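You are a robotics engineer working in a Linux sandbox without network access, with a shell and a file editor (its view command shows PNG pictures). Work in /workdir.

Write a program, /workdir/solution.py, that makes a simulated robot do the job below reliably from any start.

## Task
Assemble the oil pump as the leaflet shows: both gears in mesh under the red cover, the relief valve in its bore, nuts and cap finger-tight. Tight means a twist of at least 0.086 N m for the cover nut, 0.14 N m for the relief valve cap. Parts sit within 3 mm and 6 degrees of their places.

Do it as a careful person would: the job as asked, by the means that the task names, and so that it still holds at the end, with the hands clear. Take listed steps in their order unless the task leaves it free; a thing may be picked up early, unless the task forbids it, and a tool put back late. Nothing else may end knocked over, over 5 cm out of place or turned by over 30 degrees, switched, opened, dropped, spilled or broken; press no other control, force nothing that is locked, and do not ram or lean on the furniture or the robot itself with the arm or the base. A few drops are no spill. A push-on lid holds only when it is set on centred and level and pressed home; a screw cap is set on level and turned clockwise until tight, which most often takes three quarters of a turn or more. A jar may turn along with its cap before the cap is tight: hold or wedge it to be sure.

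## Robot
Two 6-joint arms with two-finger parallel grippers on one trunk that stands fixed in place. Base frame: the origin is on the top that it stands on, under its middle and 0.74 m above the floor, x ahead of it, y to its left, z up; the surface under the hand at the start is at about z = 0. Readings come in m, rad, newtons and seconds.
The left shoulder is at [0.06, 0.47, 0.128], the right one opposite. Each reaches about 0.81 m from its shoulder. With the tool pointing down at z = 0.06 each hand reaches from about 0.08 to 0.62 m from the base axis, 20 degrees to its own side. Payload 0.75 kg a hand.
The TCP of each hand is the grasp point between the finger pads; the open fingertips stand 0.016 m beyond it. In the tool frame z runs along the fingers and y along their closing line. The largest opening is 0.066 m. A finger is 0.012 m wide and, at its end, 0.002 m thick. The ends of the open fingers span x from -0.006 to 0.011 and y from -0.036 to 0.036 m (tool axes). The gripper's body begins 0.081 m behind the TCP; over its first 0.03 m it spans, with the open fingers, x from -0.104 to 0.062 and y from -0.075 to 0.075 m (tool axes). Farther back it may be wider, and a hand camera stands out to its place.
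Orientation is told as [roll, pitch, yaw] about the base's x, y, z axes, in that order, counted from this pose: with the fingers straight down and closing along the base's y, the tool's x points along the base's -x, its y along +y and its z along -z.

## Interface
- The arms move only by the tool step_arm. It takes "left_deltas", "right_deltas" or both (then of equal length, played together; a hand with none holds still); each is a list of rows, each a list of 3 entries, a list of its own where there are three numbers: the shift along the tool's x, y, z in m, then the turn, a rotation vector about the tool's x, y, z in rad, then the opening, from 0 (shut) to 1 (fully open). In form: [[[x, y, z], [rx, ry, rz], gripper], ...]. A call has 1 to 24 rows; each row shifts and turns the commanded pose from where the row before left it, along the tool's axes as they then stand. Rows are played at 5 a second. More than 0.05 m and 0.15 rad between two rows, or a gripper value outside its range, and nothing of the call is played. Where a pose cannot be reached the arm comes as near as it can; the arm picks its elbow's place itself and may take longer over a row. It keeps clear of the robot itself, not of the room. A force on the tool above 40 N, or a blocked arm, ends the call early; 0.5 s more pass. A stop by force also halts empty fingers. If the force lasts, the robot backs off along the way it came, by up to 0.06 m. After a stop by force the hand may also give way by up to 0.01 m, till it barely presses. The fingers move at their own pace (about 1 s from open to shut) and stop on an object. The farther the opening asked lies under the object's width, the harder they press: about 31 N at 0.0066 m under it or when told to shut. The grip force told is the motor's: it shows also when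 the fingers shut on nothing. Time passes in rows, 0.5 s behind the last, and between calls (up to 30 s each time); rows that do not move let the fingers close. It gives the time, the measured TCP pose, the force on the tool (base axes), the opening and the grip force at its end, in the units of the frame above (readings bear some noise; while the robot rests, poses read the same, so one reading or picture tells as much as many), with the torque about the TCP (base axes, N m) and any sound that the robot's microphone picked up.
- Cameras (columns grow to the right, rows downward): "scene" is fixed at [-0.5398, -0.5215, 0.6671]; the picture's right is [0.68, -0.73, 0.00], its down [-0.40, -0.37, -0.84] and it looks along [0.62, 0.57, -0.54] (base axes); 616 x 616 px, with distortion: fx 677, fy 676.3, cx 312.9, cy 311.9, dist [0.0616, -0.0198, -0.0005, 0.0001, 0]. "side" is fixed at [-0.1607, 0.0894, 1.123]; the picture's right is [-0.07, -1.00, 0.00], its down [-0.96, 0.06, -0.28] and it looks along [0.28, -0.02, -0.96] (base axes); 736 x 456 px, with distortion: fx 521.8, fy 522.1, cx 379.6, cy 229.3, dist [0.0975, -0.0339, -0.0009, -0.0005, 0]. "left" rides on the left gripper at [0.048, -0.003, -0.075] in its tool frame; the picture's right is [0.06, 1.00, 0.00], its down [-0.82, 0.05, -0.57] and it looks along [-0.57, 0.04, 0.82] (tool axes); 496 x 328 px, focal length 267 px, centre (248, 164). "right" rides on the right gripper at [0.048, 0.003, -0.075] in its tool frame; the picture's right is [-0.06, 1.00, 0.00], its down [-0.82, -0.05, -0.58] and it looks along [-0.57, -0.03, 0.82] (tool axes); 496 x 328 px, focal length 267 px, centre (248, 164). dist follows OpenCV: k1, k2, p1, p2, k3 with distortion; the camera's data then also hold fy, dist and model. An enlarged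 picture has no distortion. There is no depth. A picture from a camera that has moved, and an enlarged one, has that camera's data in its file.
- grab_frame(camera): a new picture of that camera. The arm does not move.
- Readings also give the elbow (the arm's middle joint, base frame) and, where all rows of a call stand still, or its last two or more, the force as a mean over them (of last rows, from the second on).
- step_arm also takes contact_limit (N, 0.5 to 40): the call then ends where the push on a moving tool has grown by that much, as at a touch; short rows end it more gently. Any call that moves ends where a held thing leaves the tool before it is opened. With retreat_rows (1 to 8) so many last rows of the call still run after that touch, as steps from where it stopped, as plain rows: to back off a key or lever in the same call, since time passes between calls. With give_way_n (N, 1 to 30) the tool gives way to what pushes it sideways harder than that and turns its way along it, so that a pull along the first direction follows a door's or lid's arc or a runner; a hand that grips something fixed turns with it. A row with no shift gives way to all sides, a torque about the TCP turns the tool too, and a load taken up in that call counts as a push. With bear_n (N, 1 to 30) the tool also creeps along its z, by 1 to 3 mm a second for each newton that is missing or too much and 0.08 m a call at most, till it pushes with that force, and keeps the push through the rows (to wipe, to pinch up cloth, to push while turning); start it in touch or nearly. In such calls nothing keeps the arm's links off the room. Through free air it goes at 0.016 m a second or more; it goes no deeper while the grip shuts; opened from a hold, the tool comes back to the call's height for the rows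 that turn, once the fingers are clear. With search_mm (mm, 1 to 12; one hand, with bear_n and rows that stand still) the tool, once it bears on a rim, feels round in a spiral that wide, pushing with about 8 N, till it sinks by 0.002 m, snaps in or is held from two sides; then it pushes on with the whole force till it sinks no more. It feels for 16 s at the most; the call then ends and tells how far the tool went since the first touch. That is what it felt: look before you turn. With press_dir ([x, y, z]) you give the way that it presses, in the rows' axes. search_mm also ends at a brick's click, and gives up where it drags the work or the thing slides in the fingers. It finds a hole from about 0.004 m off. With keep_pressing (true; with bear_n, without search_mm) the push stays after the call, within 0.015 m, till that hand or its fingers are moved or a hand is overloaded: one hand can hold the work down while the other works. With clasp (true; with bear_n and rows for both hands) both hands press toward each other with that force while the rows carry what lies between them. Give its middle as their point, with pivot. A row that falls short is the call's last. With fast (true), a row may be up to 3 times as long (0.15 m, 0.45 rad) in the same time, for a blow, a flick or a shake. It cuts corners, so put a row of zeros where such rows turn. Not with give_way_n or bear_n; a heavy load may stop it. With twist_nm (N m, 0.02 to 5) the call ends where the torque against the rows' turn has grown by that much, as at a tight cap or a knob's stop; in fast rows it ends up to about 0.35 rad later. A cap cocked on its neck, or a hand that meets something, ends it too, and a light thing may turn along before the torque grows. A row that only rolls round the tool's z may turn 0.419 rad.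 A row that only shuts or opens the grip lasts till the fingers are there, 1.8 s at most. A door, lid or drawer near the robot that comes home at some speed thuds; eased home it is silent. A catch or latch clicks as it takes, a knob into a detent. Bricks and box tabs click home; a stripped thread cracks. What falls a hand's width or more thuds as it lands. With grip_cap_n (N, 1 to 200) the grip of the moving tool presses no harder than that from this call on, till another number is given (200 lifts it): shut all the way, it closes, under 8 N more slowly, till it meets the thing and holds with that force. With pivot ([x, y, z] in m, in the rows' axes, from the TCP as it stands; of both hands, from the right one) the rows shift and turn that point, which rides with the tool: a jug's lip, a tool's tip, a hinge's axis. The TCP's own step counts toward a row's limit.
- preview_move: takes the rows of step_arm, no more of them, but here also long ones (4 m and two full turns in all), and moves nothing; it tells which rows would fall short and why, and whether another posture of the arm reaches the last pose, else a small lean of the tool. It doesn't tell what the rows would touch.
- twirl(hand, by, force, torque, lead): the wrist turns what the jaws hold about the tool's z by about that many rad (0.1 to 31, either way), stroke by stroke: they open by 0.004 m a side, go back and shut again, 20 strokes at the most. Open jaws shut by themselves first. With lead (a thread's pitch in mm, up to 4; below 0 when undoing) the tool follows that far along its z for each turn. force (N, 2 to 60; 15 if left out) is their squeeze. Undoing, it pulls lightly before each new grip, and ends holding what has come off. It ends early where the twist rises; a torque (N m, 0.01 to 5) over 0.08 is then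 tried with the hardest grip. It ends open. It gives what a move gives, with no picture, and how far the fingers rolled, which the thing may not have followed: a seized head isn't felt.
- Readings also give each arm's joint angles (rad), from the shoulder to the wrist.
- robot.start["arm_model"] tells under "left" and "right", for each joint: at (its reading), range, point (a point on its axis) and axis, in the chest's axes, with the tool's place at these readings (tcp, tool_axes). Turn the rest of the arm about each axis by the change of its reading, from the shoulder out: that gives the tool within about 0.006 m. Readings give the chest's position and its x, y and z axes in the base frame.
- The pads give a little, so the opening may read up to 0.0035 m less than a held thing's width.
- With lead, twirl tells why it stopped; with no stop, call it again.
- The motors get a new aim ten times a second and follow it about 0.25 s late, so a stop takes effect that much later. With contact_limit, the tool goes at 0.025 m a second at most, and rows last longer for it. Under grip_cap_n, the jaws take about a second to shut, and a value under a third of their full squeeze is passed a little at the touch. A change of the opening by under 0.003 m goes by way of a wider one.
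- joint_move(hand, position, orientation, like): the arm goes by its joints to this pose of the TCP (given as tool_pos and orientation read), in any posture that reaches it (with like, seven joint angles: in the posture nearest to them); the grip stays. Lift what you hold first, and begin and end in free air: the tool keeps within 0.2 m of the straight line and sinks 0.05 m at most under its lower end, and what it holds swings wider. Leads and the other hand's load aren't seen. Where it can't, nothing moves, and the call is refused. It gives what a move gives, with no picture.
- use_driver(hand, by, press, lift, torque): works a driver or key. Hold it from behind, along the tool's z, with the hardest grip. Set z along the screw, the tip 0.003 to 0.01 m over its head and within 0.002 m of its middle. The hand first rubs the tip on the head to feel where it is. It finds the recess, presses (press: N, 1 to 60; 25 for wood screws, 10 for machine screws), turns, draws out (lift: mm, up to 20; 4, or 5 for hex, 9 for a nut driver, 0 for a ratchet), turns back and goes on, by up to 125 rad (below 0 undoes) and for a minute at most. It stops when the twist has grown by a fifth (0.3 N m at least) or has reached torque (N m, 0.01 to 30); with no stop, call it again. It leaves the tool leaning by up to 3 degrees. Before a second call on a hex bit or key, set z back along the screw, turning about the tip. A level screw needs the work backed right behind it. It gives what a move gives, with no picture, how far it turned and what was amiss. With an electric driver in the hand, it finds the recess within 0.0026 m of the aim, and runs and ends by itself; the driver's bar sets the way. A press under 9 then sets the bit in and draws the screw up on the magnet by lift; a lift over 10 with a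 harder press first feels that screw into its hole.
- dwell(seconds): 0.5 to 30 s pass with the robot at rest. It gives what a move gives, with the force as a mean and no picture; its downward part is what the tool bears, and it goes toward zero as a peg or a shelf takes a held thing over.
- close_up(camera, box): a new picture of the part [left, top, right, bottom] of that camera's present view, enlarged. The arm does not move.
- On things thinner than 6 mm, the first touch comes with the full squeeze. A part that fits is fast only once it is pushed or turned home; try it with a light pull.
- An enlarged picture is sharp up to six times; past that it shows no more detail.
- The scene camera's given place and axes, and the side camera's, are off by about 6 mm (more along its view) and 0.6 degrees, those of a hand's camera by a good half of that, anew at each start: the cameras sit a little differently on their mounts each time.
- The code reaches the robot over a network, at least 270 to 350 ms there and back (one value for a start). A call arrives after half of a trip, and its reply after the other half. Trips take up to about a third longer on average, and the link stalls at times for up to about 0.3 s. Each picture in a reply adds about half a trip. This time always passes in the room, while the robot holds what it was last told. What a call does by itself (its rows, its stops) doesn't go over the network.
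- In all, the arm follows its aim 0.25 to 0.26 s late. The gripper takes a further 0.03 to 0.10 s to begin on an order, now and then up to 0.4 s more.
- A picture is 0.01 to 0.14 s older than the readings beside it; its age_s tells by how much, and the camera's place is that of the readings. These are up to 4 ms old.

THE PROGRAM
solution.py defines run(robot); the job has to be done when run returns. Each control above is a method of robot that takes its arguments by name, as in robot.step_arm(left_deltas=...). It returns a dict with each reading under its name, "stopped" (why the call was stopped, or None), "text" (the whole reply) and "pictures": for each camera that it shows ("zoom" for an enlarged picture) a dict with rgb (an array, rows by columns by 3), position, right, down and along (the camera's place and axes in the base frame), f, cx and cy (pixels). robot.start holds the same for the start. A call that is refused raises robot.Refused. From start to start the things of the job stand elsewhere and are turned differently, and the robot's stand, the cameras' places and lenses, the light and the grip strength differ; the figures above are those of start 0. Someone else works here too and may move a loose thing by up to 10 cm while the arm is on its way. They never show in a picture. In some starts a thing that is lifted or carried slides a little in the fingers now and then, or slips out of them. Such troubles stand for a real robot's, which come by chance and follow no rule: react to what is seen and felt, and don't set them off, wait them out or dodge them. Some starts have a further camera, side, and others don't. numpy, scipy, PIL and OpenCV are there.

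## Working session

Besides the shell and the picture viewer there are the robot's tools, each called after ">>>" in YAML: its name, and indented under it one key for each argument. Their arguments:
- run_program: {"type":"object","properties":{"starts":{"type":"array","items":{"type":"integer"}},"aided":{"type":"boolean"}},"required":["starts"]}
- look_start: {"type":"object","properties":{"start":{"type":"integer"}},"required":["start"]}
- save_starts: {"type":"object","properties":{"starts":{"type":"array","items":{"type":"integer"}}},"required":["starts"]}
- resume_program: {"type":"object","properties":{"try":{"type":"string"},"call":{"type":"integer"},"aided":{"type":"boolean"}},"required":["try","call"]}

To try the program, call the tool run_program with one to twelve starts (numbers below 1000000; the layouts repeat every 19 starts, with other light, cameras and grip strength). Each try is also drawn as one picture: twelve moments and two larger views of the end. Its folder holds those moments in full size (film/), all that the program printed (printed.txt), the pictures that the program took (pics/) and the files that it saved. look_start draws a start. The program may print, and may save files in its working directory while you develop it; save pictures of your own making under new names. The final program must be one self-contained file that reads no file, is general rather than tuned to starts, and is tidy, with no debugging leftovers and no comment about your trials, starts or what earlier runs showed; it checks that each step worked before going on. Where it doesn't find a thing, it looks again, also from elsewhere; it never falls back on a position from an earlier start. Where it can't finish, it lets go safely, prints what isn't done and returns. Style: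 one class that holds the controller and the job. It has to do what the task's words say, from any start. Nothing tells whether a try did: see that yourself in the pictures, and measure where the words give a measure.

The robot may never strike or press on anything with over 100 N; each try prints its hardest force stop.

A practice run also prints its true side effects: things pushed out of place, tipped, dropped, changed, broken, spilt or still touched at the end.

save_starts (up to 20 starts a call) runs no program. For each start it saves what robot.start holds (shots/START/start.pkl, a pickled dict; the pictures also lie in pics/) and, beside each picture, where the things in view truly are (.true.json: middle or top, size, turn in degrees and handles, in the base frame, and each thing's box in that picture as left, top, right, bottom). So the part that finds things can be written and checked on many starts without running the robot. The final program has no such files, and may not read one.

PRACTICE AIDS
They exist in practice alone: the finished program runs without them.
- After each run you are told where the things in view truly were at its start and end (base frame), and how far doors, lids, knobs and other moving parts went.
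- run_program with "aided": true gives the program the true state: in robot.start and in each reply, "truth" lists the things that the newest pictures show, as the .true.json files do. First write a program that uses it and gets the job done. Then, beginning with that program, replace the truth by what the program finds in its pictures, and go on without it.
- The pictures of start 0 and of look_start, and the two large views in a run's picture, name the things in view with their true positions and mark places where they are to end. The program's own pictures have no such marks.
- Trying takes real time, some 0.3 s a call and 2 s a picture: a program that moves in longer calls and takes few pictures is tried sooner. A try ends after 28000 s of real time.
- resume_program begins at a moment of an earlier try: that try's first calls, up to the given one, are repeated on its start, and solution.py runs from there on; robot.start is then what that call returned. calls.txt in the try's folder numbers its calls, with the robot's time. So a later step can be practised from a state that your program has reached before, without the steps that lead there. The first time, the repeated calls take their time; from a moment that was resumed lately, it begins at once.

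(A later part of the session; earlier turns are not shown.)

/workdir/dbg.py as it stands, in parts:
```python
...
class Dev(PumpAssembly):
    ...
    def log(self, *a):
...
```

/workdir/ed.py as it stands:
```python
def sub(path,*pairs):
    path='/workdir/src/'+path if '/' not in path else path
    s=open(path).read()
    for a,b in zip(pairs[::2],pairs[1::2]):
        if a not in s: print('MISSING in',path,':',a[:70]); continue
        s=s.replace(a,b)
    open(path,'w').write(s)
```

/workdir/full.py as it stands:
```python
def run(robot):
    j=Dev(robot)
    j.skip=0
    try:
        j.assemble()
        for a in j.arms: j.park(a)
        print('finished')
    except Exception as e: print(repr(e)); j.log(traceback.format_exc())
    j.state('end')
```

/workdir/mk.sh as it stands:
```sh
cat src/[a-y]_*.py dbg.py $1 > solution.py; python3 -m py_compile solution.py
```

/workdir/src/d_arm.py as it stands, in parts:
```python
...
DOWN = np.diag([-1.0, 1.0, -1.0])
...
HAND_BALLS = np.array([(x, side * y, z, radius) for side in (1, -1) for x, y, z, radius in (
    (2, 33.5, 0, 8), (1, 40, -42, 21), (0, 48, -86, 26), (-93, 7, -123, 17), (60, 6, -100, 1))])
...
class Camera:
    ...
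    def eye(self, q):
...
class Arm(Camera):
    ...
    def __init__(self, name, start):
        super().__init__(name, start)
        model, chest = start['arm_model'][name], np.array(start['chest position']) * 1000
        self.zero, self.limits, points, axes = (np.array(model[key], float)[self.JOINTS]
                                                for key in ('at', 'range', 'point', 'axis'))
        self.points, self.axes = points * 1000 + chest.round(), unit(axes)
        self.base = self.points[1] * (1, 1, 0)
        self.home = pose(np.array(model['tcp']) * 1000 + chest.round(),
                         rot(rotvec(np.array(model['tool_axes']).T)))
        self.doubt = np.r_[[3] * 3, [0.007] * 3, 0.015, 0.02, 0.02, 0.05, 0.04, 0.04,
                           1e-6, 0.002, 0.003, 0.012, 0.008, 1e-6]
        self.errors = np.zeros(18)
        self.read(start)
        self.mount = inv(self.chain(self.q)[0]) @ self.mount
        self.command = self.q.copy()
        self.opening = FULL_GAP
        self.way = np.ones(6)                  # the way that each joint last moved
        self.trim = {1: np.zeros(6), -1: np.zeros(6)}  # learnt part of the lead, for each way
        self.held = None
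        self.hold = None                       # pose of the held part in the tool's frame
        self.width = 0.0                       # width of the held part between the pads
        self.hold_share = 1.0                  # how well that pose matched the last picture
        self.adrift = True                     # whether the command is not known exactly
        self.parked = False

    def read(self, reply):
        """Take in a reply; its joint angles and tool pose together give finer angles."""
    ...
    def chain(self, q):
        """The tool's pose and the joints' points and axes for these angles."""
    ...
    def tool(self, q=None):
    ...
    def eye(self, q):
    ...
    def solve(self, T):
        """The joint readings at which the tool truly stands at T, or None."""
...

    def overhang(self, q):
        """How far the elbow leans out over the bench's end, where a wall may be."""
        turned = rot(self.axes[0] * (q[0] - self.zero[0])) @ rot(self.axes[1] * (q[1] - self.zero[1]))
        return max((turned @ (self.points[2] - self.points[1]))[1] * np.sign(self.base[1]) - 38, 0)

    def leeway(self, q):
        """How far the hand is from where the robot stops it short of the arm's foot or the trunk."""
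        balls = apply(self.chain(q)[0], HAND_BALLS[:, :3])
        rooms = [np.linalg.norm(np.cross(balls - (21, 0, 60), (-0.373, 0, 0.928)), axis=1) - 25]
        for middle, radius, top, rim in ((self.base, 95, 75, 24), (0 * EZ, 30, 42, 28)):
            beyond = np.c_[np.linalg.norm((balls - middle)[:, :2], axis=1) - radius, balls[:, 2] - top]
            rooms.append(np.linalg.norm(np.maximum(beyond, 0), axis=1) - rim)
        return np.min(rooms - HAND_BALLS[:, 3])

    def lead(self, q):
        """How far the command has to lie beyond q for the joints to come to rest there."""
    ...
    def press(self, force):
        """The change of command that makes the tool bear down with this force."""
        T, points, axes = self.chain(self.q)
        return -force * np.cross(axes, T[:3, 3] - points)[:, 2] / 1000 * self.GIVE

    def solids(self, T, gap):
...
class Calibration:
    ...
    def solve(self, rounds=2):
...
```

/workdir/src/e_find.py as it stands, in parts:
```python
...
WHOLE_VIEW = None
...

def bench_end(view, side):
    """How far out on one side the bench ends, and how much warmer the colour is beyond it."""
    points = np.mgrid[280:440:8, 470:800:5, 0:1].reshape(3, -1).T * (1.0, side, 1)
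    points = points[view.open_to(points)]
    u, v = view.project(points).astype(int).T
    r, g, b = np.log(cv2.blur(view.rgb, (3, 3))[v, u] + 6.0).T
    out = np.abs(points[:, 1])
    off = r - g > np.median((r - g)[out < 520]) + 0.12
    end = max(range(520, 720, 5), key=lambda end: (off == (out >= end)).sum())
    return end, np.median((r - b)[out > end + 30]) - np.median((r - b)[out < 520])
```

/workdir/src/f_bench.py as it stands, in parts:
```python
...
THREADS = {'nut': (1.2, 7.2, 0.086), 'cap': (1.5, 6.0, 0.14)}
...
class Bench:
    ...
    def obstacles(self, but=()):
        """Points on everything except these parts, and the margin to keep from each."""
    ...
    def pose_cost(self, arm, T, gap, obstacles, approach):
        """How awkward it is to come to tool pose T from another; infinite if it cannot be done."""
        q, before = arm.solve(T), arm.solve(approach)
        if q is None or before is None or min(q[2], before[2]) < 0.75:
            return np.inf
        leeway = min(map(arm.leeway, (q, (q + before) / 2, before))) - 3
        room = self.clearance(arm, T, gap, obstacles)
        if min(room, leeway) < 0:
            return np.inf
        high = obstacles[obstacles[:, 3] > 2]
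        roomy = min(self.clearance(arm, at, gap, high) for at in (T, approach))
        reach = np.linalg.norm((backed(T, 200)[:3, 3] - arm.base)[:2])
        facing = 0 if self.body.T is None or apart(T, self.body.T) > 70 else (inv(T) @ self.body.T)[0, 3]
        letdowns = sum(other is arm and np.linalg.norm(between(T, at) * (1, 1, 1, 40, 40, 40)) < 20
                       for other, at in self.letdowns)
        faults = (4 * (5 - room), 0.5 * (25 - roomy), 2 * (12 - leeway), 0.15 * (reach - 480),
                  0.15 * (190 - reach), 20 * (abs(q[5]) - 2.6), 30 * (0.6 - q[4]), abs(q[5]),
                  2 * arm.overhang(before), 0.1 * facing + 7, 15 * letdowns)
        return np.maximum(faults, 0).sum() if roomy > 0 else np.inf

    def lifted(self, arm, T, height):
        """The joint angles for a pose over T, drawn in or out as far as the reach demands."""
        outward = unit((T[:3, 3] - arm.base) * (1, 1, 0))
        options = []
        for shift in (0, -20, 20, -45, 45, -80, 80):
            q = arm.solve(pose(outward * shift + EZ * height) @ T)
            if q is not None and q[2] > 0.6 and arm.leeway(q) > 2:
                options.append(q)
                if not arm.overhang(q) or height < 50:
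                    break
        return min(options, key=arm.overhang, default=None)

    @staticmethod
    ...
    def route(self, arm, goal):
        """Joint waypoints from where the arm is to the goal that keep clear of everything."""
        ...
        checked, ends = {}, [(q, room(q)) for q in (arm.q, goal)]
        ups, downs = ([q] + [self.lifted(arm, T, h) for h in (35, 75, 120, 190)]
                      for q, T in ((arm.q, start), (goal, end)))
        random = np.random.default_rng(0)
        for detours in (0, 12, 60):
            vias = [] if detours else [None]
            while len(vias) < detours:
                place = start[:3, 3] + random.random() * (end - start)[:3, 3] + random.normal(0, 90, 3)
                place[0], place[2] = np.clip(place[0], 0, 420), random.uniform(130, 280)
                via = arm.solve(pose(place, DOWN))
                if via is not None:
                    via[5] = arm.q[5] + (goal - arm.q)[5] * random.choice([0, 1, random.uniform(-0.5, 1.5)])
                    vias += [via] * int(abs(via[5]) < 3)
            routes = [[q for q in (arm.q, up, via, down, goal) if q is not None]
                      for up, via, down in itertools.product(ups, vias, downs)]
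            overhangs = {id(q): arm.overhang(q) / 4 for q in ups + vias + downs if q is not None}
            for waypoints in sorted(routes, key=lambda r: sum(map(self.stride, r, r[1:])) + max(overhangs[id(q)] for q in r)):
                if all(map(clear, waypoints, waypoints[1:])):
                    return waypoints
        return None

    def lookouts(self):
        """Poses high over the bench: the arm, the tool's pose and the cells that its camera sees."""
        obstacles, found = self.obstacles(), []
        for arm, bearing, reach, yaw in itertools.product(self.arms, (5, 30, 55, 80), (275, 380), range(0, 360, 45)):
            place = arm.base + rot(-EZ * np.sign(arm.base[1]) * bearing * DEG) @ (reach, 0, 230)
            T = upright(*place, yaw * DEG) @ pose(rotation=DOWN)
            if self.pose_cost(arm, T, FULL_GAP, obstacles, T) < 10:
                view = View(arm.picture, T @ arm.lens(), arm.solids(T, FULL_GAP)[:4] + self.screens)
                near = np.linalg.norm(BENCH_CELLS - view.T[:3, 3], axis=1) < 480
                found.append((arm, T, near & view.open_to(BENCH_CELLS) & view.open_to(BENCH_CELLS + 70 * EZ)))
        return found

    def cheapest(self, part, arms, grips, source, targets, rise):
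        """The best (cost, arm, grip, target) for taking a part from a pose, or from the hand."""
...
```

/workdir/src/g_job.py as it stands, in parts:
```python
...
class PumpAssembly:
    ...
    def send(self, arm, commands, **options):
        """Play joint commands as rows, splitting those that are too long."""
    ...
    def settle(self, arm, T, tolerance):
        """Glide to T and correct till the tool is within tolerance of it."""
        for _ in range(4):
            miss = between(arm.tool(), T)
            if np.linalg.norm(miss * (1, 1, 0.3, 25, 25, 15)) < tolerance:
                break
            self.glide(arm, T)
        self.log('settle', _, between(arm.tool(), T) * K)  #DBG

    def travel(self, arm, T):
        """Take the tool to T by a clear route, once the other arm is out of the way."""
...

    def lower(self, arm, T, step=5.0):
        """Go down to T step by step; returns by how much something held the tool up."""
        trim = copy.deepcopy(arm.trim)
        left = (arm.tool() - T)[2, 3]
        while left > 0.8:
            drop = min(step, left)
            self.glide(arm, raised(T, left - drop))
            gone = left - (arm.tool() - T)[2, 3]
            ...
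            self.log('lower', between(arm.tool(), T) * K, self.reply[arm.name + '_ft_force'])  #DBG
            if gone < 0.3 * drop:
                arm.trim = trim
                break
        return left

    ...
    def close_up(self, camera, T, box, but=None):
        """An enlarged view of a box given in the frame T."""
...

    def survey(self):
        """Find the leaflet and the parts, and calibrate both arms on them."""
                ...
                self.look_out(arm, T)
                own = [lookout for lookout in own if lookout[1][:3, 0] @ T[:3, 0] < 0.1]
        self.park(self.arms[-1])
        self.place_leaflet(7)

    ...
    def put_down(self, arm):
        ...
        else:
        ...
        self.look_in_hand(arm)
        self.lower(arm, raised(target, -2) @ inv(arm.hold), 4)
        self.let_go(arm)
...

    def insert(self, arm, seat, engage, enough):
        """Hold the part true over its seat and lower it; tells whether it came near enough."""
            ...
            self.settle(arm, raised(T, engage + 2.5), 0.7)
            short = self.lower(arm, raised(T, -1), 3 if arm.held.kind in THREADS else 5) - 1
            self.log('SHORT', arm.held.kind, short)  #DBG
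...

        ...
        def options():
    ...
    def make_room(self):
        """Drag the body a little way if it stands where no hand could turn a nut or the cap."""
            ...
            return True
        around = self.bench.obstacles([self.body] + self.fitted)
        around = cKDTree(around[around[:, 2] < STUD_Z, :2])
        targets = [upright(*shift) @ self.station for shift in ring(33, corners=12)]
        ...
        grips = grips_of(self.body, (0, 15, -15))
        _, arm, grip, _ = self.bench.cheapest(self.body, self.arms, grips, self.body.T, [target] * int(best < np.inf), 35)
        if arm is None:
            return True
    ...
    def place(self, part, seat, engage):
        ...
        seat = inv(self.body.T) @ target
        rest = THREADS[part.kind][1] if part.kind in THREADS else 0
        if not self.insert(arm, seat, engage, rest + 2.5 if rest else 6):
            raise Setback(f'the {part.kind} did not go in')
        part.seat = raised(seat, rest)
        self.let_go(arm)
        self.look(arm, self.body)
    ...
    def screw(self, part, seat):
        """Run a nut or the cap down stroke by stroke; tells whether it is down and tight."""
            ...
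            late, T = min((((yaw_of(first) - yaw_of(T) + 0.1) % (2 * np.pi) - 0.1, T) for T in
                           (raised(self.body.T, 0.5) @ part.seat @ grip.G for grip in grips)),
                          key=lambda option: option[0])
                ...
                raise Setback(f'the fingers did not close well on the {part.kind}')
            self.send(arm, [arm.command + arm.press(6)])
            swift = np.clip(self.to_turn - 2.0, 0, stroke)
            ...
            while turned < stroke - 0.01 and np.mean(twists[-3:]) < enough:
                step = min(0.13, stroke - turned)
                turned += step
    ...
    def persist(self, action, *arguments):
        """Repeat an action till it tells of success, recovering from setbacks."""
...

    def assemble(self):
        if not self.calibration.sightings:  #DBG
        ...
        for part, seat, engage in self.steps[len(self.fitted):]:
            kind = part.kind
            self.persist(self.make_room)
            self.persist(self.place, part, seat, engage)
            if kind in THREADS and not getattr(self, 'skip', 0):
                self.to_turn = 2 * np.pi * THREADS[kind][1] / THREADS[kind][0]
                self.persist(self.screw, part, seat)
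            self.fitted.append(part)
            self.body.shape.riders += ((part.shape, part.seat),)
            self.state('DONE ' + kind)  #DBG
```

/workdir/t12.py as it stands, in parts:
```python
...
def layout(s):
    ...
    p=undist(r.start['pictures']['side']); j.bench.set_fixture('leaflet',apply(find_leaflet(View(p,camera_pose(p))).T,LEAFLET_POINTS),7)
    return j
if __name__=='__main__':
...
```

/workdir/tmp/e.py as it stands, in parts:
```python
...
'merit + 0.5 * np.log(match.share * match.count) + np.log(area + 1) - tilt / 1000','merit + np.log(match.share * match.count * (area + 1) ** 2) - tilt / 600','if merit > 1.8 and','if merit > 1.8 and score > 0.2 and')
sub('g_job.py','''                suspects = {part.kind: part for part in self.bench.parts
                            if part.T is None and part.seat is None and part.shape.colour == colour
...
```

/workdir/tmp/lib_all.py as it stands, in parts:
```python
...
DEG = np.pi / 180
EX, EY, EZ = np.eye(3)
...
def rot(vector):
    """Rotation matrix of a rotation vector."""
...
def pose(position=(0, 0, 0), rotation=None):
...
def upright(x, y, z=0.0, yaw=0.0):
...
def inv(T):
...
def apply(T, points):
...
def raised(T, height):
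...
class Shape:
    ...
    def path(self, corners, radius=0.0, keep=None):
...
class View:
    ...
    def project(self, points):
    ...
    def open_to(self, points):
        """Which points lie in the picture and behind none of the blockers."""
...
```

View /workdir/tmp/m.png

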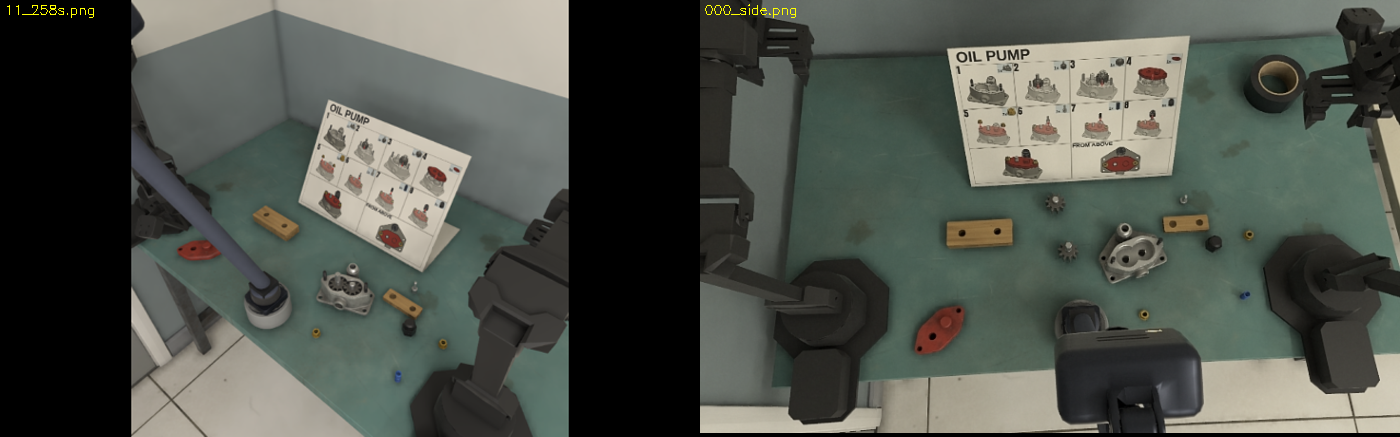

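```bash
cd /workdir && cp -r src tmp/src_bak2 && cat > tmp/e1.py <<'E'
import sys; sys.path.insert(0,'/workdir')
from ed import sub
sub('d_arm.py',
'''    def overhang(self, q):
        """How far the elbow leans out over the bench's end, where a wall may be."""
        turned = rot(self.axes[0] * (q[0] - self.zero[0])) @ rot(self.axes[1] * (q[1] - self.zero[1]))
        return max((turned @ (self.points[2] - self.points[1]))[1] * np.sign(self.base[1]) - 38, 0)

    def leeway(self, q):
        """How far the hand is from where the robot stops it short of the arm's foot or the trunk."""
        balls = apply(self.chain(q)[0], HAND_BALLS[:, :3])
''','''    def leeway(self, q):
        """How far the arm is from the wall, and from being stopped short of its foot or the trunk."""
        T, points, axes = self.chain(q)
        balls = apply(T, HAND_BALLS[:, :3])
''',
'''        return np.min(rooms - HAND_BALLS[:, 3])
''','''        if not self.walled:
            return np.min(rooms - HAND_BALLS[:, 3])
        rooms.append(95 - (balls - self.base) @ self.outward)
        elbow = points[2] + self.errors[6:8] @ np.cross(axes[:2], points[2] - points[:2])
        return min(np.min(rooms - HAND_BALLS[:, 3]), 50 - (elbow - self.base) @ self.outward)
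''',
'''        self.base = self.points[1] * (1, 1, 0)
''','''        self.base = self.points[1] * (1, 1, 0)
        self.outward = EY * np.sign(self.base[1])
''',
'''        self.parked = False

''','''        self.walled = True                     # whether a wall may stand right beside its foot
        self.parked = False

''',
'''        """The change of command that makes the tool bear down with this force."""
        T, points, axes = self.chain(self.q)
        return -force * np.cross(axes, T[:3, 3] - points)[:, 2] / 1000 * self.GIVE
''','''        """The command that makes the tool bear down with this force, beyond the joints' friction."""
        T, points, axes = self.chain(self.q)
        urge = -force * np.cross(axes, T[:3, 3] - points)[:, 2] / 1000 * self.GIVE
        self.way = np.where(urge, np.sign(urge), self.way)
        return np.where(urge, self.q + self.lead(self.q) + urge, self.command)
''')
s=open('/workdir/src/e_find.py').read()
i=s.index('def bench_end')
s=s[:i]+'''def open_beyond(view, arm):
    """Whether the bright floor shows beyond the bench's end beside an arm, rather than a wall."""
    def brightness(near, far):
        points = np.array([arm.base + x * EX + y * arm.outward
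                           for x in range(120, 200, 5) for y in range(near, far, 5)])
        u, v = view.project(points[view.open_to(points)]).astype(int).T
        return np.log(np.percentile(np.r_[view.rgb[v, u, 0], 0], 70) + 6.0)

    view.contrast = brightness(200, 450) - brightness(-30, 60)  #DBG
    return brightness(200, 450) - brightness(-30, 60) > 0.6


'''
open('/workdir/src/e_find.py','w').write(s)
sub('f_bench.py',
'''                  2 * arm.overhang(before), 0.1 * facing + 7, 15 * letdowns)''','''                  0.1 * facing + 7, 15 * letdowns)''',
'''        options = []
        for shift in (0, -20, 20, -45, 45, -80, 80):
            q = arm.solve(pose(outward * shift + EZ * height) @ T)
            if q is not None and q[2] > 0.6 and arm.leeway(q) > 2:
                options.append(q)
                if not arm.overhang(q) or height < 50:
                    break
        return min(options, key=arm.overhang, default=None)
''','''        for shift in (0, -20, 20, -45, 45, -80, 80):
            q = arm.solve(pose(outward * shift + EZ * height) @ T)
            if q is not None and q[2] > 0.6 and arm.leeway(q) > (2 if height < 70 else 12):
                return q
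        return None
''',
'''                place[0], place[2] = np.clip(place[0], 0, 420), random.uniform(130, 280)''',
'''                place[0], place[2] = np.clip(place[0], 0, 280 if arm.held else 420), random.uniform(130, 280)''',
'''            overhangs = {id(q): arm.overhang(q) / 4 for q in ups + vias + downs if q is not None}
            for waypoints in sorted(routes, key=lambda r: sum(map(self.stride, r, r[1:])) + max(overhangs[id(q)] for q in r)):''',
'''            for waypoints in sorted(routes, key=lambda route: sum(map(self.stride, route, route[1:]))):''',
'''            place = arm.base + rot(-EZ * np.sign(arm.base[1]) * bearing * DEG) @ (reach, 0, 230)''',
'''            place = arm.base + rot(-EZ * arm.outward[1] * bearing * DEG) @ (reach, 0, 230)''')
sub('g_job.py',
'''    def lower(self, arm, T, step=5.0):
        """Go down to T step by step; returns by how much something held the tool up."""
        trim = copy.deepcopy(arm.trim)
        left = (arm.tool() - T)[2, 3]
''','''    def lower(self, arm, T, step, expected):
        """Go down to T step by step; returns by how much something held the tool up.

        Friction alone can spoil a step, so a stall above the expected height has to come twice.
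        """
        trim = copy.deepcopy(arm.trim)
        left, stalls = (arm.tool() - T)[2, 3], 0
''',
'''            if gone < 0.3 * drop:
                arm.trim = trim
''','''            stalls = stalls + 1 if gone < 0.3 * drop else max(stalls - 0.5, 0)
            if gone < 0.3 * drop and (left < expected or stalls >= 2):
                arm.trim = trim
''',
'''        self.lower(arm, raised(target, -2) @ inv(arm.hold), 4)''','''        self.lower(arm, raised(target, -2) @ inv(arm.hold), 4, 5)''',
'''            short = self.lower(arm, raised(T, -1), 3 if arm.held.kind in THREADS else 5) - 1''',
'''            short = self.lower(arm, raised(T, -1), 3 if arm.held.kind in THREADS else 5, enough) - 1''',
'''rest + 2.5 if rest else 6)''','''rest + 3.5 if rest else 6)''',
'''            if np.linalg.norm(miss * (1, 1, 0.3, 25, 25, 15)) < tolerance:''','''            if np.linalg.norm(miss * (1, 1, 0.5, 25, 25, 15)) < tolerance:''',
'''                own = [lookout for lookout in own if lookout[1][:3, 0] @ T[:3, 0] < 0.1]
''','''                own = [lookout for lookout in own if lookout[1][:3, 0] @ T[:3, 0] < 0.1]
            self.look_for_wall(arm)
''',
'''    def survey(self):''','''    def look_for_wall(self, arm):
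        """Turn the hand's camera outward to see whether the elbow has room beyond the bench's end."""
        place = arm.base + (220, 0, 170) - 70 * arm.outward
        self.travel(arm, upright(*place, arm.outward[1] * 110 * DEG) @ pose(rotation=DOWN))
        view = self.close_up(arm, np.eye(4), WHOLE_VIEW)
        arm.walled = not open_beyond(view, arm)
        self.log('WALL', arm.name, arm.walled, view.contrast); pickle.dump((view.rgb, view.f, view.centre, view.T, arm.tool()), open('wall_%s.pkl' % arm.name, 'wb'))  #DBG

    def survey(self):''',
'''        around = self.bench.obstacles([self.body] + self.fitted)
''','''        around = self.bench.obstacles([self.body] + [part for part, *_ in self.steps if part.seat is not None])
''',
'''        _, arm, grip, _ = self.bench.cheapest(self.body, self.arms, grips, self.body.T, [target] * int(best < np.inf), 35)
        if arm is None:''','''        _, arm, grip, _ = self.bench.cheapest(self.body, self.arms, grips, self.body.T, [self.body.T], 35)
        if arm is None or best == np.inf:''',
'''(raised(self.body.T, 0.5) @ part.seat''','''(raised(self.body.T, 1) @ part.seat''',
'''            self.send(arm, [arm.command + arm.press(6)])''','''            self.send(arm, [arm.press(3)])''',
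'''                step = min(0.13, stroke - turned)''','''                step = min(0.06 if twists[-1] > 0.12 else 0.13, stroke - turned)''',
'''    def assemble(self):''','''    def fit(self, part, seat, engage):
        """One try at a step of the leaflet; tells whether the step is done."""
        return (self.make_room() and (part.seat is not None or self.place(part, seat, engage))
                and (part.kind not in THREADS or self.screw(part, seat)))

    def assemble(self):''',
'''            kind = part.kind
            self.persist(self.make_room)
            self.persist(self.place, part, seat, engage)
            if kind in THREADS and not getattr(self, 'skip', 0):
                self.to_turn = 2 * np.pi * THREADS[kind][1] / THREADS[kind][0]
                self.persist(self.screw, part, seat)
''','''            self.persist(self.fit, part, seat, engage)
''',"'DONE ' + kind","'DONE ' + part.kind",
'''        part.seat = raised(seat, rest)
''','''        part.seat, self.to_turn = raised(seat, rest), 2 * np.pi * rest / pitch
''',
'''        rest = THREADS[part.kind][1] if part.kind in THREADS else 0
''','''        pitch, rest, _ = THREADS.get(part.kind, (1, 0, 0))
''')
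E
python3 tmp/e1.py; sed -i 's/^    return j$/    j.arms[0 if s in (8,16) else 1].walled=False\n    return j/' t12.py; (python3 t12.py 0 > tmp/p0.txt & python3 t12.py 1 > tmp/p1.txt; wait); cat tmp/p0.txt tmp/p1.txt | cut -c1-230; for d in 019_start2 019_start5 019_start6 024_start*; do :; done; grep -B3 "has left the fingers" runs/0{19,24}_*/log.txt | cut -c1-150 | head -40
```

```text
0 3 dri:L(7,17) idl:L(7,9) cov:L(13,21) nut:R(10,13)l300 nut:R(11,10)r300 plu:R/15(17,13) spr:R(7,3) cap:R(7,3)r300
2 3 dri:R(7,6) idl:L(7,6) cov:L(12,18) nut:R(13,19)l300 nut:R(10,10)r300 plu:R(7,9) spr:R(7,3) cap:R(9,2)r300
4 5 dri:R/15(18,5) idl:L>180,40,0>R(14,6) cov:L>240,120,0>R/15(28,5) nut:R(11,11)r300 nut:R(11,12)r300 plu:R(15,11) spr:R(7,5) cap:R(7,5)r300
6 3 dri:R(14,5) idl:R(19,8) cov:L/15(19,26) nut:R(14,13)r300 nut:R(10,10)r300 plu:R(11,9) spr:R(7,3) cap:R(7,3)r300
8 4 dri:R(20,7) idl:R(7,6) cov:R(10,21) nut:L(10,17)l120 nut:L(11,12)l300 plu:R(13,8) spr:L(7,12) cap:L(7,12)r300
10 4 dri:L/60>220,179,0>L(7,5) idl:L(7,8) cov:L(12,15) nut:R(17,10)r300 nut:R/15(11,21)l300 plu:R(7,20) spr:R(7,14) cap:R/15(26,7)l300
12 3 dri:L(7,9) idl:L(7,9) cov:L/15(7,11) nut:R(10,16)l300 nut:R(11,11)r300 plu:L(7,8) spr:R(14,11) cap:R(7,11)l300
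14 4 dri:R(9,7) idl:R(17,5) cov:L>120,100,0>R(18,5) nut:R(14,10)r300 nut:R(11,12)r300 plu:R(7,10) spr:R(14,4) cap:R(7,4)r300
16 3 dri:R(7,6) idl:R(17,6) cov:R(11,17) nut:L(10,17)r180 nut:L(10,21)r300 plu:R/15(15,12) spr:L/15(21,10) cap:L/15(7,10)r300
18 3 dri:L(9,7) idl:L(9,5) cov:L/15(33,20) nut:R>120,0,0>L(11,10)l300 nut:R/15(11,25)l300 plu:L/15(16,12) spr:R/15(7,18) cap:R/15(25,26)l300
1 6 dri:L>240,40,0>R(16,7) idl:L>240,39,0>R(16,7) cov:R(13,21) nut:R(11,12)r300 nut:R(20,11)r300 plu:R(7,33) spr:R(7,26) cap:R(7,33)NOTURN
3 6 dri:R(15,6) idl:L>120,0,0>R(7,7) cov:L>80,100,0>R/15(22,20) nut:R/36>220,-239,0>R(10,12)r300 nut:R/15(16,10)r300 plu:R(8,8) spr:R(7,2) cap:R(13,2)r300
5 3 dri:L(7,6) idl:L(7,7) cov:L(10,17) nut:R(10,12)l300 nut:R/15(27,20)l300 plu:R(7,13) spr:R(10,7) cap:R(7,7)l300
7 3 dri:L(11,5) idl:L(7,8) cov:L/15(7,9) nut:R(10,17)l300 nut:L(14,10)l300 plu:R/15(8,25) spr:L(15,3) cap:L/15(14,5)l300
9 5 dri:L>119,20,0>R(9,6) idl:R/15(14,9) cov:L/12>140,60,0>R(21,16) nut:R(10,11)r300 nut:R(10,11)r300 plu:R(7,11) spr:R(10,5) cap:R(7,5)r300
11 3 dri:L/15(7,14) idl:R(12,6) cov:L/15(7,15) nut:R(10,10)r300 nut:R(11,12)r300 plu:R(18,8) spr:R(7,2) cap:R(7,2)r300
13 3 dri:R(11,5) idl:L/15(7,15) cov:L/15(13,28) nut:R(12,13)r300 nut:R(10,10)r300 plu:R(19,9) spr:R(7,3) cap:R(7,3)r300
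15 3 dri:L/60>240,199,0>L(7,6) idl:L(7,7) cov:L/15(13,17) nut:L(12,12)l300 nut:L(26,10)l300 plu:L(15,10) spr:R/15(7,15) cap:R/15(8,15)l300
17 8 dri:L/60>207,38,44>L>240,39,0>R(16,6) idl:L>160,39,0>R(13,7) cov:L>220,60,0>R(22,16) nut:R(29,11)r300 nut:R(22,11)r300 plu:R(7,8) spr:R(19,2) cap:R(10,2)r300
runs/019_start2/log.txt-96:177/256     TRUE idler [182. 279.   0.] -38.0 0
runs/019_start2/log.txt-96:177/256 hold change [ 0.09  0.39  0.21  0.01  0.17 -0.17] gap 12.2
runs/019_start2/log.txt-96:177/256 #40 held_idler share 0.8 454 T [178.51 278.87  -0.25] yaw -0.9 tilt 0.2 lm None
runs/019_start2/log.txt:97:179/258 SETBACK the idler has left the fingers
--
runs/024_start1/log.txt-563:980/1281     TRUE cap [ 109. -117.    0.] -32.0 0
runs/024_start1/log.txt-563:980/1281 hold change [-0.62  1.21 -0.02  1.28 -0.63  1.46] gap 26.4
runs/024_start1/log.txt-563:980/1281 #140 held_cap share 0.799 313 T [ 110.05 -117.26   -0.8 ] yaw 27.7 tilt 1.7 lm None
runs/024_start1/log.txt:564:983/1283 SETBACK the cap has left the fingers
```

```bash
cd /workdir && sed -i '/j.skip/d' full.py && sh mk.sh full.py
```

```text
(no output)
```

>>> run_program:
  starts: [0,16,17,18,1,14,20,22,27,31,33,34]
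  aided: true

```text
start 0: the program ran to its end; ended at 1018 s after 583 calls; force stops 0; side effects: none; picture: runs/026_start0/film.png
truly, at the start (base frame, m): oil pump body middle [0.149, -0.045, 0.039], turned 102.0 degrees; drive gear middle [0.022, 0.153, 0.035], turned -53.0 degrees; idler gear middle [0.085, 0.231, 0.025], turned 46.0 degrees; pump cover middle [0.136, 0.121, 0.013], turned -46.0 degrees; relief plunger middle [0.048, -0.053, 0.018], turned 72.0 degrees; relief spring middle [0.148, -0.169, 0.014], turned 110.0 degrees; cover nut middle [0.16, -0.221, 0.006], turned 169.0 degrees; cover nut middle [0.317, -0.23, 0.006], turned -13.0 degrees; relief valve cap middle [0.047, -0.245, 0.017], turned 1.0 degrees; duct tape middle [0.5, -0.45, 0.024], turned -78.0 degrees; leaflet middle [0.423, 0.072, 0.133], turned -98.0 degrees
truly, at the end (base frame, m): oil pump body middle [0.148, -0.048, 0.039], turned 102.0 degrees; drive gear middle [0.164, -0.063, 0.047], turned 88.0 degrees; idler gear middle [0.156, -0.029, 0.037], turned -82.0 degrees; pump cover middle [0.16, -0.046, 0.061], turned 102.0 degrees; relief plunger middle [0.111, -0.056, 0.052], turned 131.0 degrees; relief spring middle [0.111, -0.055, 0.062], turned 69.0 degrees; cover nut middle [0.17, -0.094, 0.067], turned -105.0 degrees; cover nut middle [0.15, 0.002, 0.067], turned -93.0 degrees; relief valve cap middle [0.111, -0.056, 0.065], turned -97.0 degrees; duct tape middle [0.5, -0.45, 0.024], turned -78.0 degrees; leaflet middle [0.423, 0.072, 0.133], turned -98.0 degrees
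finished

start 16: the program ran to its end; ended at 1141 s after 667 calls; force stops 0; side effects: none; picture: runs/026_start16/film.png
truly, at the start (base frame, m): oil pump body middle [0.147, -0.063, 0.039], turned 174.0 degrees; drive gear middle [0.028, -0.13, 0.035], turned -3.0 degrees; idler gear middle [0.22, -0.378, 0.025], turned 162.0 degrees; pump cover middle [0.217, -0.2, 0.013], turned 15.0 degrees; relief plunger middle [0.289, 0.049, 0.018], turned 157.0 degrees; relief spring middle [0.019, 0.075, 0.014], turned 88.0 degrees; cover nut middle [0.115, 0.102, 0.006], turned -16.0 degrees; cover nut middle [0.174, 0.275, 0.006], turned -115.0 degrees; relief valve cap middle [0.168, 0.148, 0.017], turned 9.0 degrees
truly, at the end (base frame, m): oil pump body middle [0.145, -0.07, 0.039], turned 176.0 degrees; drive gear middle [0.163, -0.06, 0.047], turned 72.0 degrees; pump cover middle [0.145, -0.059, 0.061], turned 177.0 degrees; relief plunger middle [0.142, -0.109, 0.052], turned -82.0 degrees; relief spring middle [0.142, -0.109, 0.062], turned 85.0 degrees; cover nut middle [0.097, -0.055, 0.067], turned 13.0 degrees; cover nut middle [0.194, -0.062, 0.068], turned 107.0 degrees; relief valve cap middle [0.142, -0.109, 0.065], turned 142.0 degrees; door lever middle [0.511, -0.672, 0.281], turned to -0.0 degrees (shut 0.0, open 40.0)
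truly, parts that move: door lever turns from 0 (shut) to 40 (open) degrees: -0 at the start, -0 to -0 on the way, -0 at the end
finished

start 17: the program ran to its end; ended at 956 s after 546 calls; force stops 0; side effects: none; picture: runs/026_start17/film.png
truly, at the start (base frame, m): oil pump body middle [0.121, -0.161, 0.039], turned 156.0 degrees; drive gear middle [0.098, 0.16, 0.018], turned -96.0 degrees; idler gear middle [0.157, 0.283, 0.025], turned 51.0 degrees; pump cover middle [0.048, 0.21, 0.013], turned -116.0 degrees; relief plunger middle [0.202, -0.018, 0.018], turned 38.0 degrees; relief spring middle [0.081, 0.051, 0.014], turned -156.0 degrees; cover nut middle [0.234, -0.239, 0.006], turned -1.0 degrees; cover nut middle [0.201, -0.408, 0.006], turned 93.0 degrees; relief valve cap middle [0.213, -0.305, 0.017], turned -87.0 degrees; duct tape middle [0.5, -0.45, 0.024], turned -78.0 degrees
truly, at the end (base frame, m): oil pump body middle [0.121, -0.168, 0.039], turned 155.0 degrees; drive gear middle [0.142, -0.165, 0.047], turned 35.0 degrees; idler gear middle [0.11, -0.15, 0.037], turned -32.0 degrees; pump cover middle [0.127, -0.157, 0.061], turned 154.0 degrees; relief plunger middle [0.105, -0.202, 0.052], turned 45.0 degrees; relief spring middle [0.048, -0.004, 0.006], turned -22.0 degrees; cover nut middle [0.17, -0.178, 0.067], turned -67.0 degrees; cover nut middle [0.082, -0.136, 0.068], turned 44.0 degrees; relief valve cap middle [0.213, -0.305, 0.017], turned -87.0 degrees; duct tape middle [0.5, -0.45, 0.024], turned -78.0 degrees; leaflet middle [0.391, -0.085, 0.133], turned -100.0 degrees
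Setback('no hand can take the spring')

start 18: the program ran to its end; ended at 1094 s after 589 calls; force stops 0; side effects: none; picture: runs/026_start18/film.png
truly, at the start (base frame, m): oil pump body middle [0.236, 0.107, 0.039], turned 83.0 degrees; drive gear middle [0.107, -0.017, 0.035], turned 92.0 degrees; idler gear middle [0.221, 0.411, 0.025], turned -96.0 degrees; pump cover middle [0.049, 0.327, 0.013], turned 33.0 degrees; relief plunger middle [0.135, -0.1, 0.018], turned 71.0 degrees; relief spring middle [-0.001, -0.163, 0.014], turned 48.0 degrees; cover nut middle [0.241, -0.292, 0.006], turned 48.0 degrees; cover nut middle [0.089, -0.251, 0.006], turned 167.0 degrees; relief valve cap middle [0.116, -0.341, 0.017], turned 83.0 degrees; leaflet middle [0.416, 0.158, 0.133], turned -90.0 degrees; duct tape middle [0.5, -0.35, 0.024], turned -78.0 degrees
truly, at the end (base frame, m): oil pump body middle [0.233, 0.11, 0.039], turned 81.0 degrees; drive gear middle [0.242, 0.092, 0.047], turned -158.0 degrees; idler gear middle [0.247, 0.126, 0.037], turned -165.0 degrees; pump cover middle [0.245, 0.108, 0.061], turned 81.0 degrees; relief plunger middle [0.195, 0.117, 0.052], turned 18.0 degrees; relief spring middle [0.195, 0.116, 0.062], turned -171.0 degrees; cover nut middle [0.237, 0.06, 0.067], turned 158.0 degrees; cover nut middle [0.252, 0.157, 0.067], turned 24.0 degrees; relief valve cap middle [0.195, 0.117, 0.065], turned -66.0 degrees; duct tape middle [0.5, -0.35, 0.024], turned -78.0 degrees; leaflet middle [0.416, 0.158, 0.133], turned -90.0 degrees
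finished

start 1: the program ran to its end; ended at 1231 s after 745 calls; force stops 0; side effects: none; picture: runs/026_start1/film.png
truly, at the start (base frame, m): oil pump body middle [0.045, -0.3, 0.039], turned -169.0 degrees; drive gear middle [0.123, 0.179, 0.035], turned 133.0 degrees; idler gear middle [0.328, 0.267, 0.025], turned 109.0 degrees; pump cover middle [0.147, 0.014, 0.013], turned -90.0 degrees; relief plunger middle [0.233, -0.04, 0.018], turned 51.0 degrees; relief spring middle [0.171, -0.253, 0.014], turned 118.0 degrees; cover nut middle [0.231, -0.192, 0.006], turned 90.0 degrees; cover nut middle [0.27, -0.044, 0.006], turned -165.0 degrees; relief valve cap middle [0.111, -0.117, 0.017], turned -32.0 degrees; duct tape middle [0.5, -0.35, 0.024], turned -78.0 degrees; leaflet middle [0.416, -0.002, 0.133], turned -96.0 degrees
truly, at the end (base frame, m): oil pump body middle [0.044, -0.271, 0.039], turned -166.0 degrees; drive gear middle [0.058, -0.255, 0.047], turned -34.0 degrees; idler gear middle [0.024, -0.264, 0.037], turned 79.0 degrees; pump cover middle [0.041, -0.259, 0.061], turned -167.0 degrees; relief plunger middle [0.053, -0.309, 0.052], turned 66.0 degrees; relief spring middle [0.053, -0.308, 0.062], turned 157.0 degrees; cover nut middle [-0.007, -0.271, 0.067], turned 14.0 degrees; cover nut middle [0.089, -0.248, 0.068], turned 169.0 degrees; relief valve cap middle [0.053, -0.308, 0.065], turned -24.0 degrees; duct tape middle [0.5, -0.35, 0.024], turned -78.0 degrees
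finished

start 14: the program ran to its end; ended at 1007 s after 592 calls; force stops 0; side effects: none; picture: runs/026_start14/film.png
truly, at the start (base frame, m): oil pump body middle [0.144, -0.109, 0.039], turned -71.0 degrees; drive gear middle [0.149, 0.016, 0.035], turned 153.0 degrees; idler gear middle [0.252, 0.035, 0.025], turned 119.0 degrees; pump cover middle [0.013, 0.268, 0.013], turned -47.0 degrees; relief plunger middle [0.249, -0.228, 0.018], turned 92.0 degrees; relief spring middle [0.047, -0.32, 0.014], turned 60.0 degrees; cover nut middle [0.17, -0.35, 0.006], turned -70.0 degrees; cover nut middle [0.021, -0.124, 0.006], turned -176.0 degrees; relief valve cap middle [0.153, -0.276, 0.017], turned 54.0 degrees; duct tape middle [0.5, -0.45, 0.024], turned -78.0 degrees
truly, at the end (base frame, m): oil pump body middle [0.143, -0.114, 0.039], turned -72.0 degrees; drive gear middle [0.127, -0.101, 0.047], turned 33.0 degrees; idler gear middle [0.138, -0.134, 0.037], turned 130.0 degrees; pump cover middle [0.132, -0.118, 0.061], turned -72.0 degrees; relief plunger middle [0.179, -0.102, 0.052], turned -150.0 degrees; relief spring middle [0.179, -0.102, 0.062], turned 165.0 degrees; cover nut middle [0.147, -0.164, 0.067], turned -59.0 degrees; cover nut middle [0.117, -0.071, 0.067], turned 49.0 degrees; relief valve cap middle [0.18, -0.102, 0.065], turned 174.0 degrees; duct tape middle [0.5, -0.45, 0.024], turned -78.0 degrees
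finished

start 20: the program ran to its end; ended at 519 s after 265 calls; force stops 0; side effects: none; picture: runs/026_start20/film.png
truly, at the start (base frame, m): oil pump body middle [0.045, -0.3, 0.039], turned -169.0 degrees; drive gear middle [0.123, 0.179, 0.035], turned 133.0 degrees; idler gear middle [0.328, 0.267, 0.025], turned 109.0 degrees; pump cover middle [0.147, 0.014, 0.013], turned -90.0 degrees; relief plunger middle [0.233, -0.04, 0.018], turned 51.0 degrees; relief spring middle [0.171, -0.253, 0.014], turned 118.0 degrees; cover nut middle [0.231, -0.192, 0.006], turned 90.0 degrees; cover nut middle [0.27, -0.044, 0.006], turned -165.0 degrees; relief valve cap middle [0.111, -0.117, 0.017], turned -32.0 degrees; duct tape middle [0.5, -0.35, 0.024], turned -78.0 degrees
truly, at the end (base frame, m): oil pump body middle [0.045, -0.3, 0.039], turned -169.0 degrees; drive gear middle [0.06, -0.285, 0.047], turned -95.0 degrees; idler gear middle [0.026, -0.291, 0.037], turned -80.0 degrees; pump cover middle [0.043, -0.288, 0.061], turned -169.0 degrees; relief plunger middle [0.233, -0.04, 0.018], turned 51.0 degrees; relief spring middle [0.171, -0.253, 0.014], turned 118.0 degrees; cover nut middle [0.231, -0.192, 0.006], turned 90.0 degrees; cover nut middle [-0.006, -0.298, 0.075], turned 114.0 degrees; relief valve cap middle [0.111, -0.117, 0.017], turned -32.0 degrees
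Setback('no hand can turn the nut')

start 22: the program ran to its end; ended at 1060 s after 622 calls; force stops 0; side effects: none; picture: runs/026_start22/film.png
truly, at the start (base frame, m): oil pump body middle [0.094, -0.198, 0.039], turned 147.0 degrees; drive gear middle [0.085, -0.016, 0.035], turned 67.0 degrees; idler gear middle [0.236, 0.399, 0.025], turned 71.0 degrees; pump cover middle [0.129, 0.204, 0.013], turned 170.0 degrees; relief plunger middle [0.272, -0.032, 0.018], turned 49.0 degrees; relief spring middle [0.143, -0.085, 0.014], turned -3.0 degrees; cover nut middle [0.119, -0.362, 0.006], turned 52.0 degrees; cover nut middle [0.39, -0.204, 0.006], turned 2.0 degrees; relief valve cap middle [0.235, 0.025, 0.017], turned -41.0 degrees; leaflet middle [0.447, 0.059, 0.133], turned -80.0 degrees; duct tape middle [0.5, -0.35, 0.024], turned -78.0 degrees
truly, at the end (base frame, m): oil pump body middle [0.094, -0.205, 0.039], turned 147.0 degrees; drive gear middle [0.114, -0.204, 0.047], turned -168.0 degrees; idler gear middle [0.085, -0.185, 0.037], turned -97.0 degrees; pump cover middle [0.1, -0.195, 0.061], turned 147.0 degrees; relief plunger middle [0.072, -0.236, 0.052], turned 59.0 degrees; relief spring middle [0.073, -0.236, 0.062], turned -2.0 degrees; cover nut middle [0.059, -0.168, 0.067], turned -31.0 degrees; cover nut middle [0.141, -0.222, 0.067], turned -90.0 degrees; relief valve cap middle [0.072, -0.237, 0.065], turned -157.0 degrees; duct tape middle [0.5, -0.35, 0.024], turned -78.0 degrees; leaflet middle [0.447, 0.059, 0.133], turned -80.0 degrees
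finished

start 27: the program ran to its end; ended at 1222 s after 734 calls; force stops 0; side effects: none; picture: runs/026_start27/film.png
truly, at the start (base frame, m): oil pump body middle [0.133, -0.013, 0.039], turned -176.0 degrees; drive gear middle [0.031, -0.327, 0.028], turned -179.0 degrees; idler gear middle [0.161, -0.123, 0.025], turned -94.0 degrees; pump cover middle [0.203, -0.274, 0.013], turned 35.0 degrees; relief plunger middle [0.025, -0.104, 0.018], turned -116.0 degrees; relief spring middle [0.104, 0.257, 0.014], turned 96.0 degrees; cover nut middle [0.247, 0.09, 0.006], turned -126.0 degrees; cover nut middle [0.198, 0.348, 0.006], turned 70.0 degrees; relief valve cap middle [0.114, 0.121, 0.017], turned -137.0 degrees
truly, at the end (base frame, m): oil pump body middle [0.129, -0.005, 0.039], turned 179.0 degrees; drive gear middle [0.147, 0.007, 0.047], turned 74.0 degrees; idler gear middle [0.112, 0.007, 0.037], turned -129.0 degrees; pump cover middle [0.129, 0.007, 0.061], turned 180.0 degrees; relief plunger middle [0.129, -0.044, 0.052], turned -35.0 degrees; relief spring middle [0.13, -0.043, 0.062], turned -135.0 degrees; cover nut middle [0.178, 0.006, 0.068], turned 123.0 degrees; cover nut middle [0.08, 0.007, 0.067], turned 76.0 degrees; relief valve cap middle [0.129, -0.043, 0.065], turned -6.0 degrees; door lever middle [0.511, -0.672, 0.281], turned to -0.0 degrees (shut 0.0, open 40.0)
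truly, parts that move: door lever turns from 0 (shut) to 40 (open) degrees: -0 at the start, -0 to -0 on the way, -0 at the end
finished

start 31: the program ran to its end; ended at 991 s after 557 calls; force stops 0; side effects: none; picture: runs/026_start31/film.png
truly, at the start (base frame, m): oil pump body middle [0.193, 0.005, 0.039], turned 12.0 degrees; drive gear middle [0.279, 0.379, 0.035], turned -128.0 degrees; idler gear middle [0.101, 0.198, 0.025], turned -76.0 degrees; pump cover middle [0.101, 0.289, 0.013], turned 7.0 degrees; relief plunger middle [0.258, 0.131, 0.018], turned -104.0 degrees; relief spring middle [0.041, -0.094, 0.014], turned 72.0 degrees; cover nut middle [-0.003, -0.216, 0.006], turned -84.0 degrees; cover nut middle [0.099, -0.126, 0.006], turned 53.0 degrees; relief valve cap middle [0.275, -0.154, 0.017], turned -123.0 degrees; leaflet middle [0.455, 0.107, 0.133], turned -91.0 degrees; duct tape middle [0.5, -0.35, 0.024], turned -78.0 degrees
truly, at the end (base frame, m): oil pump body middle [0.191, 0.005, 0.039], turned 14.0 degrees; drive gear middle [0.177, -0.01, 0.047], turned -107.0 degrees; idler gear middle [0.211, -0.002, 0.037], turned -135.0 degrees; pump cover middle [0.195, -0.006, 0.061], turned 14.0 degrees; relief plunger middle [0.182, 0.043, 0.052], turned -125.0 degrees; relief spring middle [0.183, 0.042, 0.062], turned 59.0 degrees; cover nut middle [0.242, 0.006, 0.067], turned -15.0 degrees; cover nut middle [0.147, -0.018, 0.067], turned -42.0 degrees; relief valve cap middle [0.182, 0.042, 0.065], turned 125.0 degrees; duct tape middle [0.5, -0.35, 0.024], turned -78.0 degrees; leaflet middle [0.455, 0.107, 0.133], turned -91.0 degrees
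finished

start 33: the program ran to its end; ended at 1102 s after 612 calls; force stops 1, the hardest at 58 N; side effects: none; picture: runs/026_start33/film.png
truly, at the start (base frame, m): oil pump body middle [0.144, -0.109, 0.039], turned -71.0 degrees; drive gear middle [0.149, 0.015, 0.035], turned 153.0 degrees; idler gear middle [0.252, 0.035, 0.025], turned 119.0 degrees; pump cover middle [0.014, 0.268, 0.013], turned -47.0 degrees; relief plunger middle [0.249, -0.228, 0.018], turned 92.0 degrees; relief spring middle [0.046, -0.32, 0.014], turned 60.0 degrees; cover nut middle [0.17, -0.35, 0.006], turned -70.0 degrees; cover nut middle [0.02, -0.124, 0.006], turned -176.0 degrees; relief valve cap middle [0.153, -0.276, 0.017], turned 54.0 degrees; duct tape middle [0.5, -0.45, 0.024], turned -78.0 degrees
truly, at the end (base frame, m): oil pump body middle [0.145, -0.113, 0.039], turned -72.0 degrees; drive gear middle [0.129, -0.1, 0.047], turned 33.0 degrees; idler gear middle [0.139, -0.134, 0.037], turned 128.0 degrees; pump cover middle [0.134, -0.117, 0.061], turned -72.0 degrees; relief plunger middle [0.182, -0.101, 0.052], turned -150.0 degrees; relief spring middle [0.181, -0.1, 0.062], turned 153.0 degrees; cover nut middle [0.149, -0.164, 0.067], turned -57.0 degrees; cover nut middle [0.119, -0.07, 0.067], turned 35.0 degrees; relief valve cap middle [0.153, -0.276, 0.017], turned 54.0 degrees; leaflet middle [0.403, -0.001, 0.133], turned -90.0 degrees
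Setback('the spring was not where it had been')

start 34: the program ran to its end; ended at 1040 s after 588 calls; force stops 0; side effects: none; picture: runs/026_start34/film.png
truly, at the start (base frame, m): oil pump body middle [0.139, 0.136, 0.039], turned -126.0 degrees; drive gear middle [0.102, 0.312, 0.02], turned 98.0 degrees; idler gear middle [0.273, 0.376, 0.025], turned 24.0 degrees; pump cover middle [0.014, 0.3, 0.013], turned 97.0 degrees; relief plunger middle [0.172, -0.053, 0.018], turned 124.0 degrees; relief spring middle [-0.005, -0.179, 0.014], turned 25.0 degrees; cover nut middle [0.108, -0.008, 0.006], turned -121.0 degrees; cover nut middle [0.04, -0.093, 0.006], turned -117.0 degrees; relief valve cap middle [0.066, -0.267, 0.017], turned -18.0 degrees; leaflet middle [0.445, 0.03, 0.133], turned -87.0 degrees; duct tape middle [0.5, -0.35, 0.024], turned -78.0 degrees
truly, at the end (base frame, m): oil pump body middle [0.137, 0.142, 0.039], turned -124.0 degrees; drive gear middle [0.137, 0.163, 0.047], turned 22.0 degrees; idler gear middle [0.117, 0.134, 0.037], turned 108.0 degrees; pump cover middle [0.127, 0.148, 0.061], turned -124.0 degrees; relief plunger middle [0.169, 0.12, 0.052], turned -6.0 degrees; relief spring middle [0.168, 0.12, 0.062], turned -154.0 degrees; cover nut middle [0.1, 0.108, 0.067], turned -111.0 degrees; cover nut middle [0.155, 0.189, 0.068], turned -177.0 degrees; relief valve cap middle [0.169, 0.121, 0.065], turned 112.0 degrees; duct tape middle [0.5, -0.35, 0.024], turned -78.0 degrees
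finished
```

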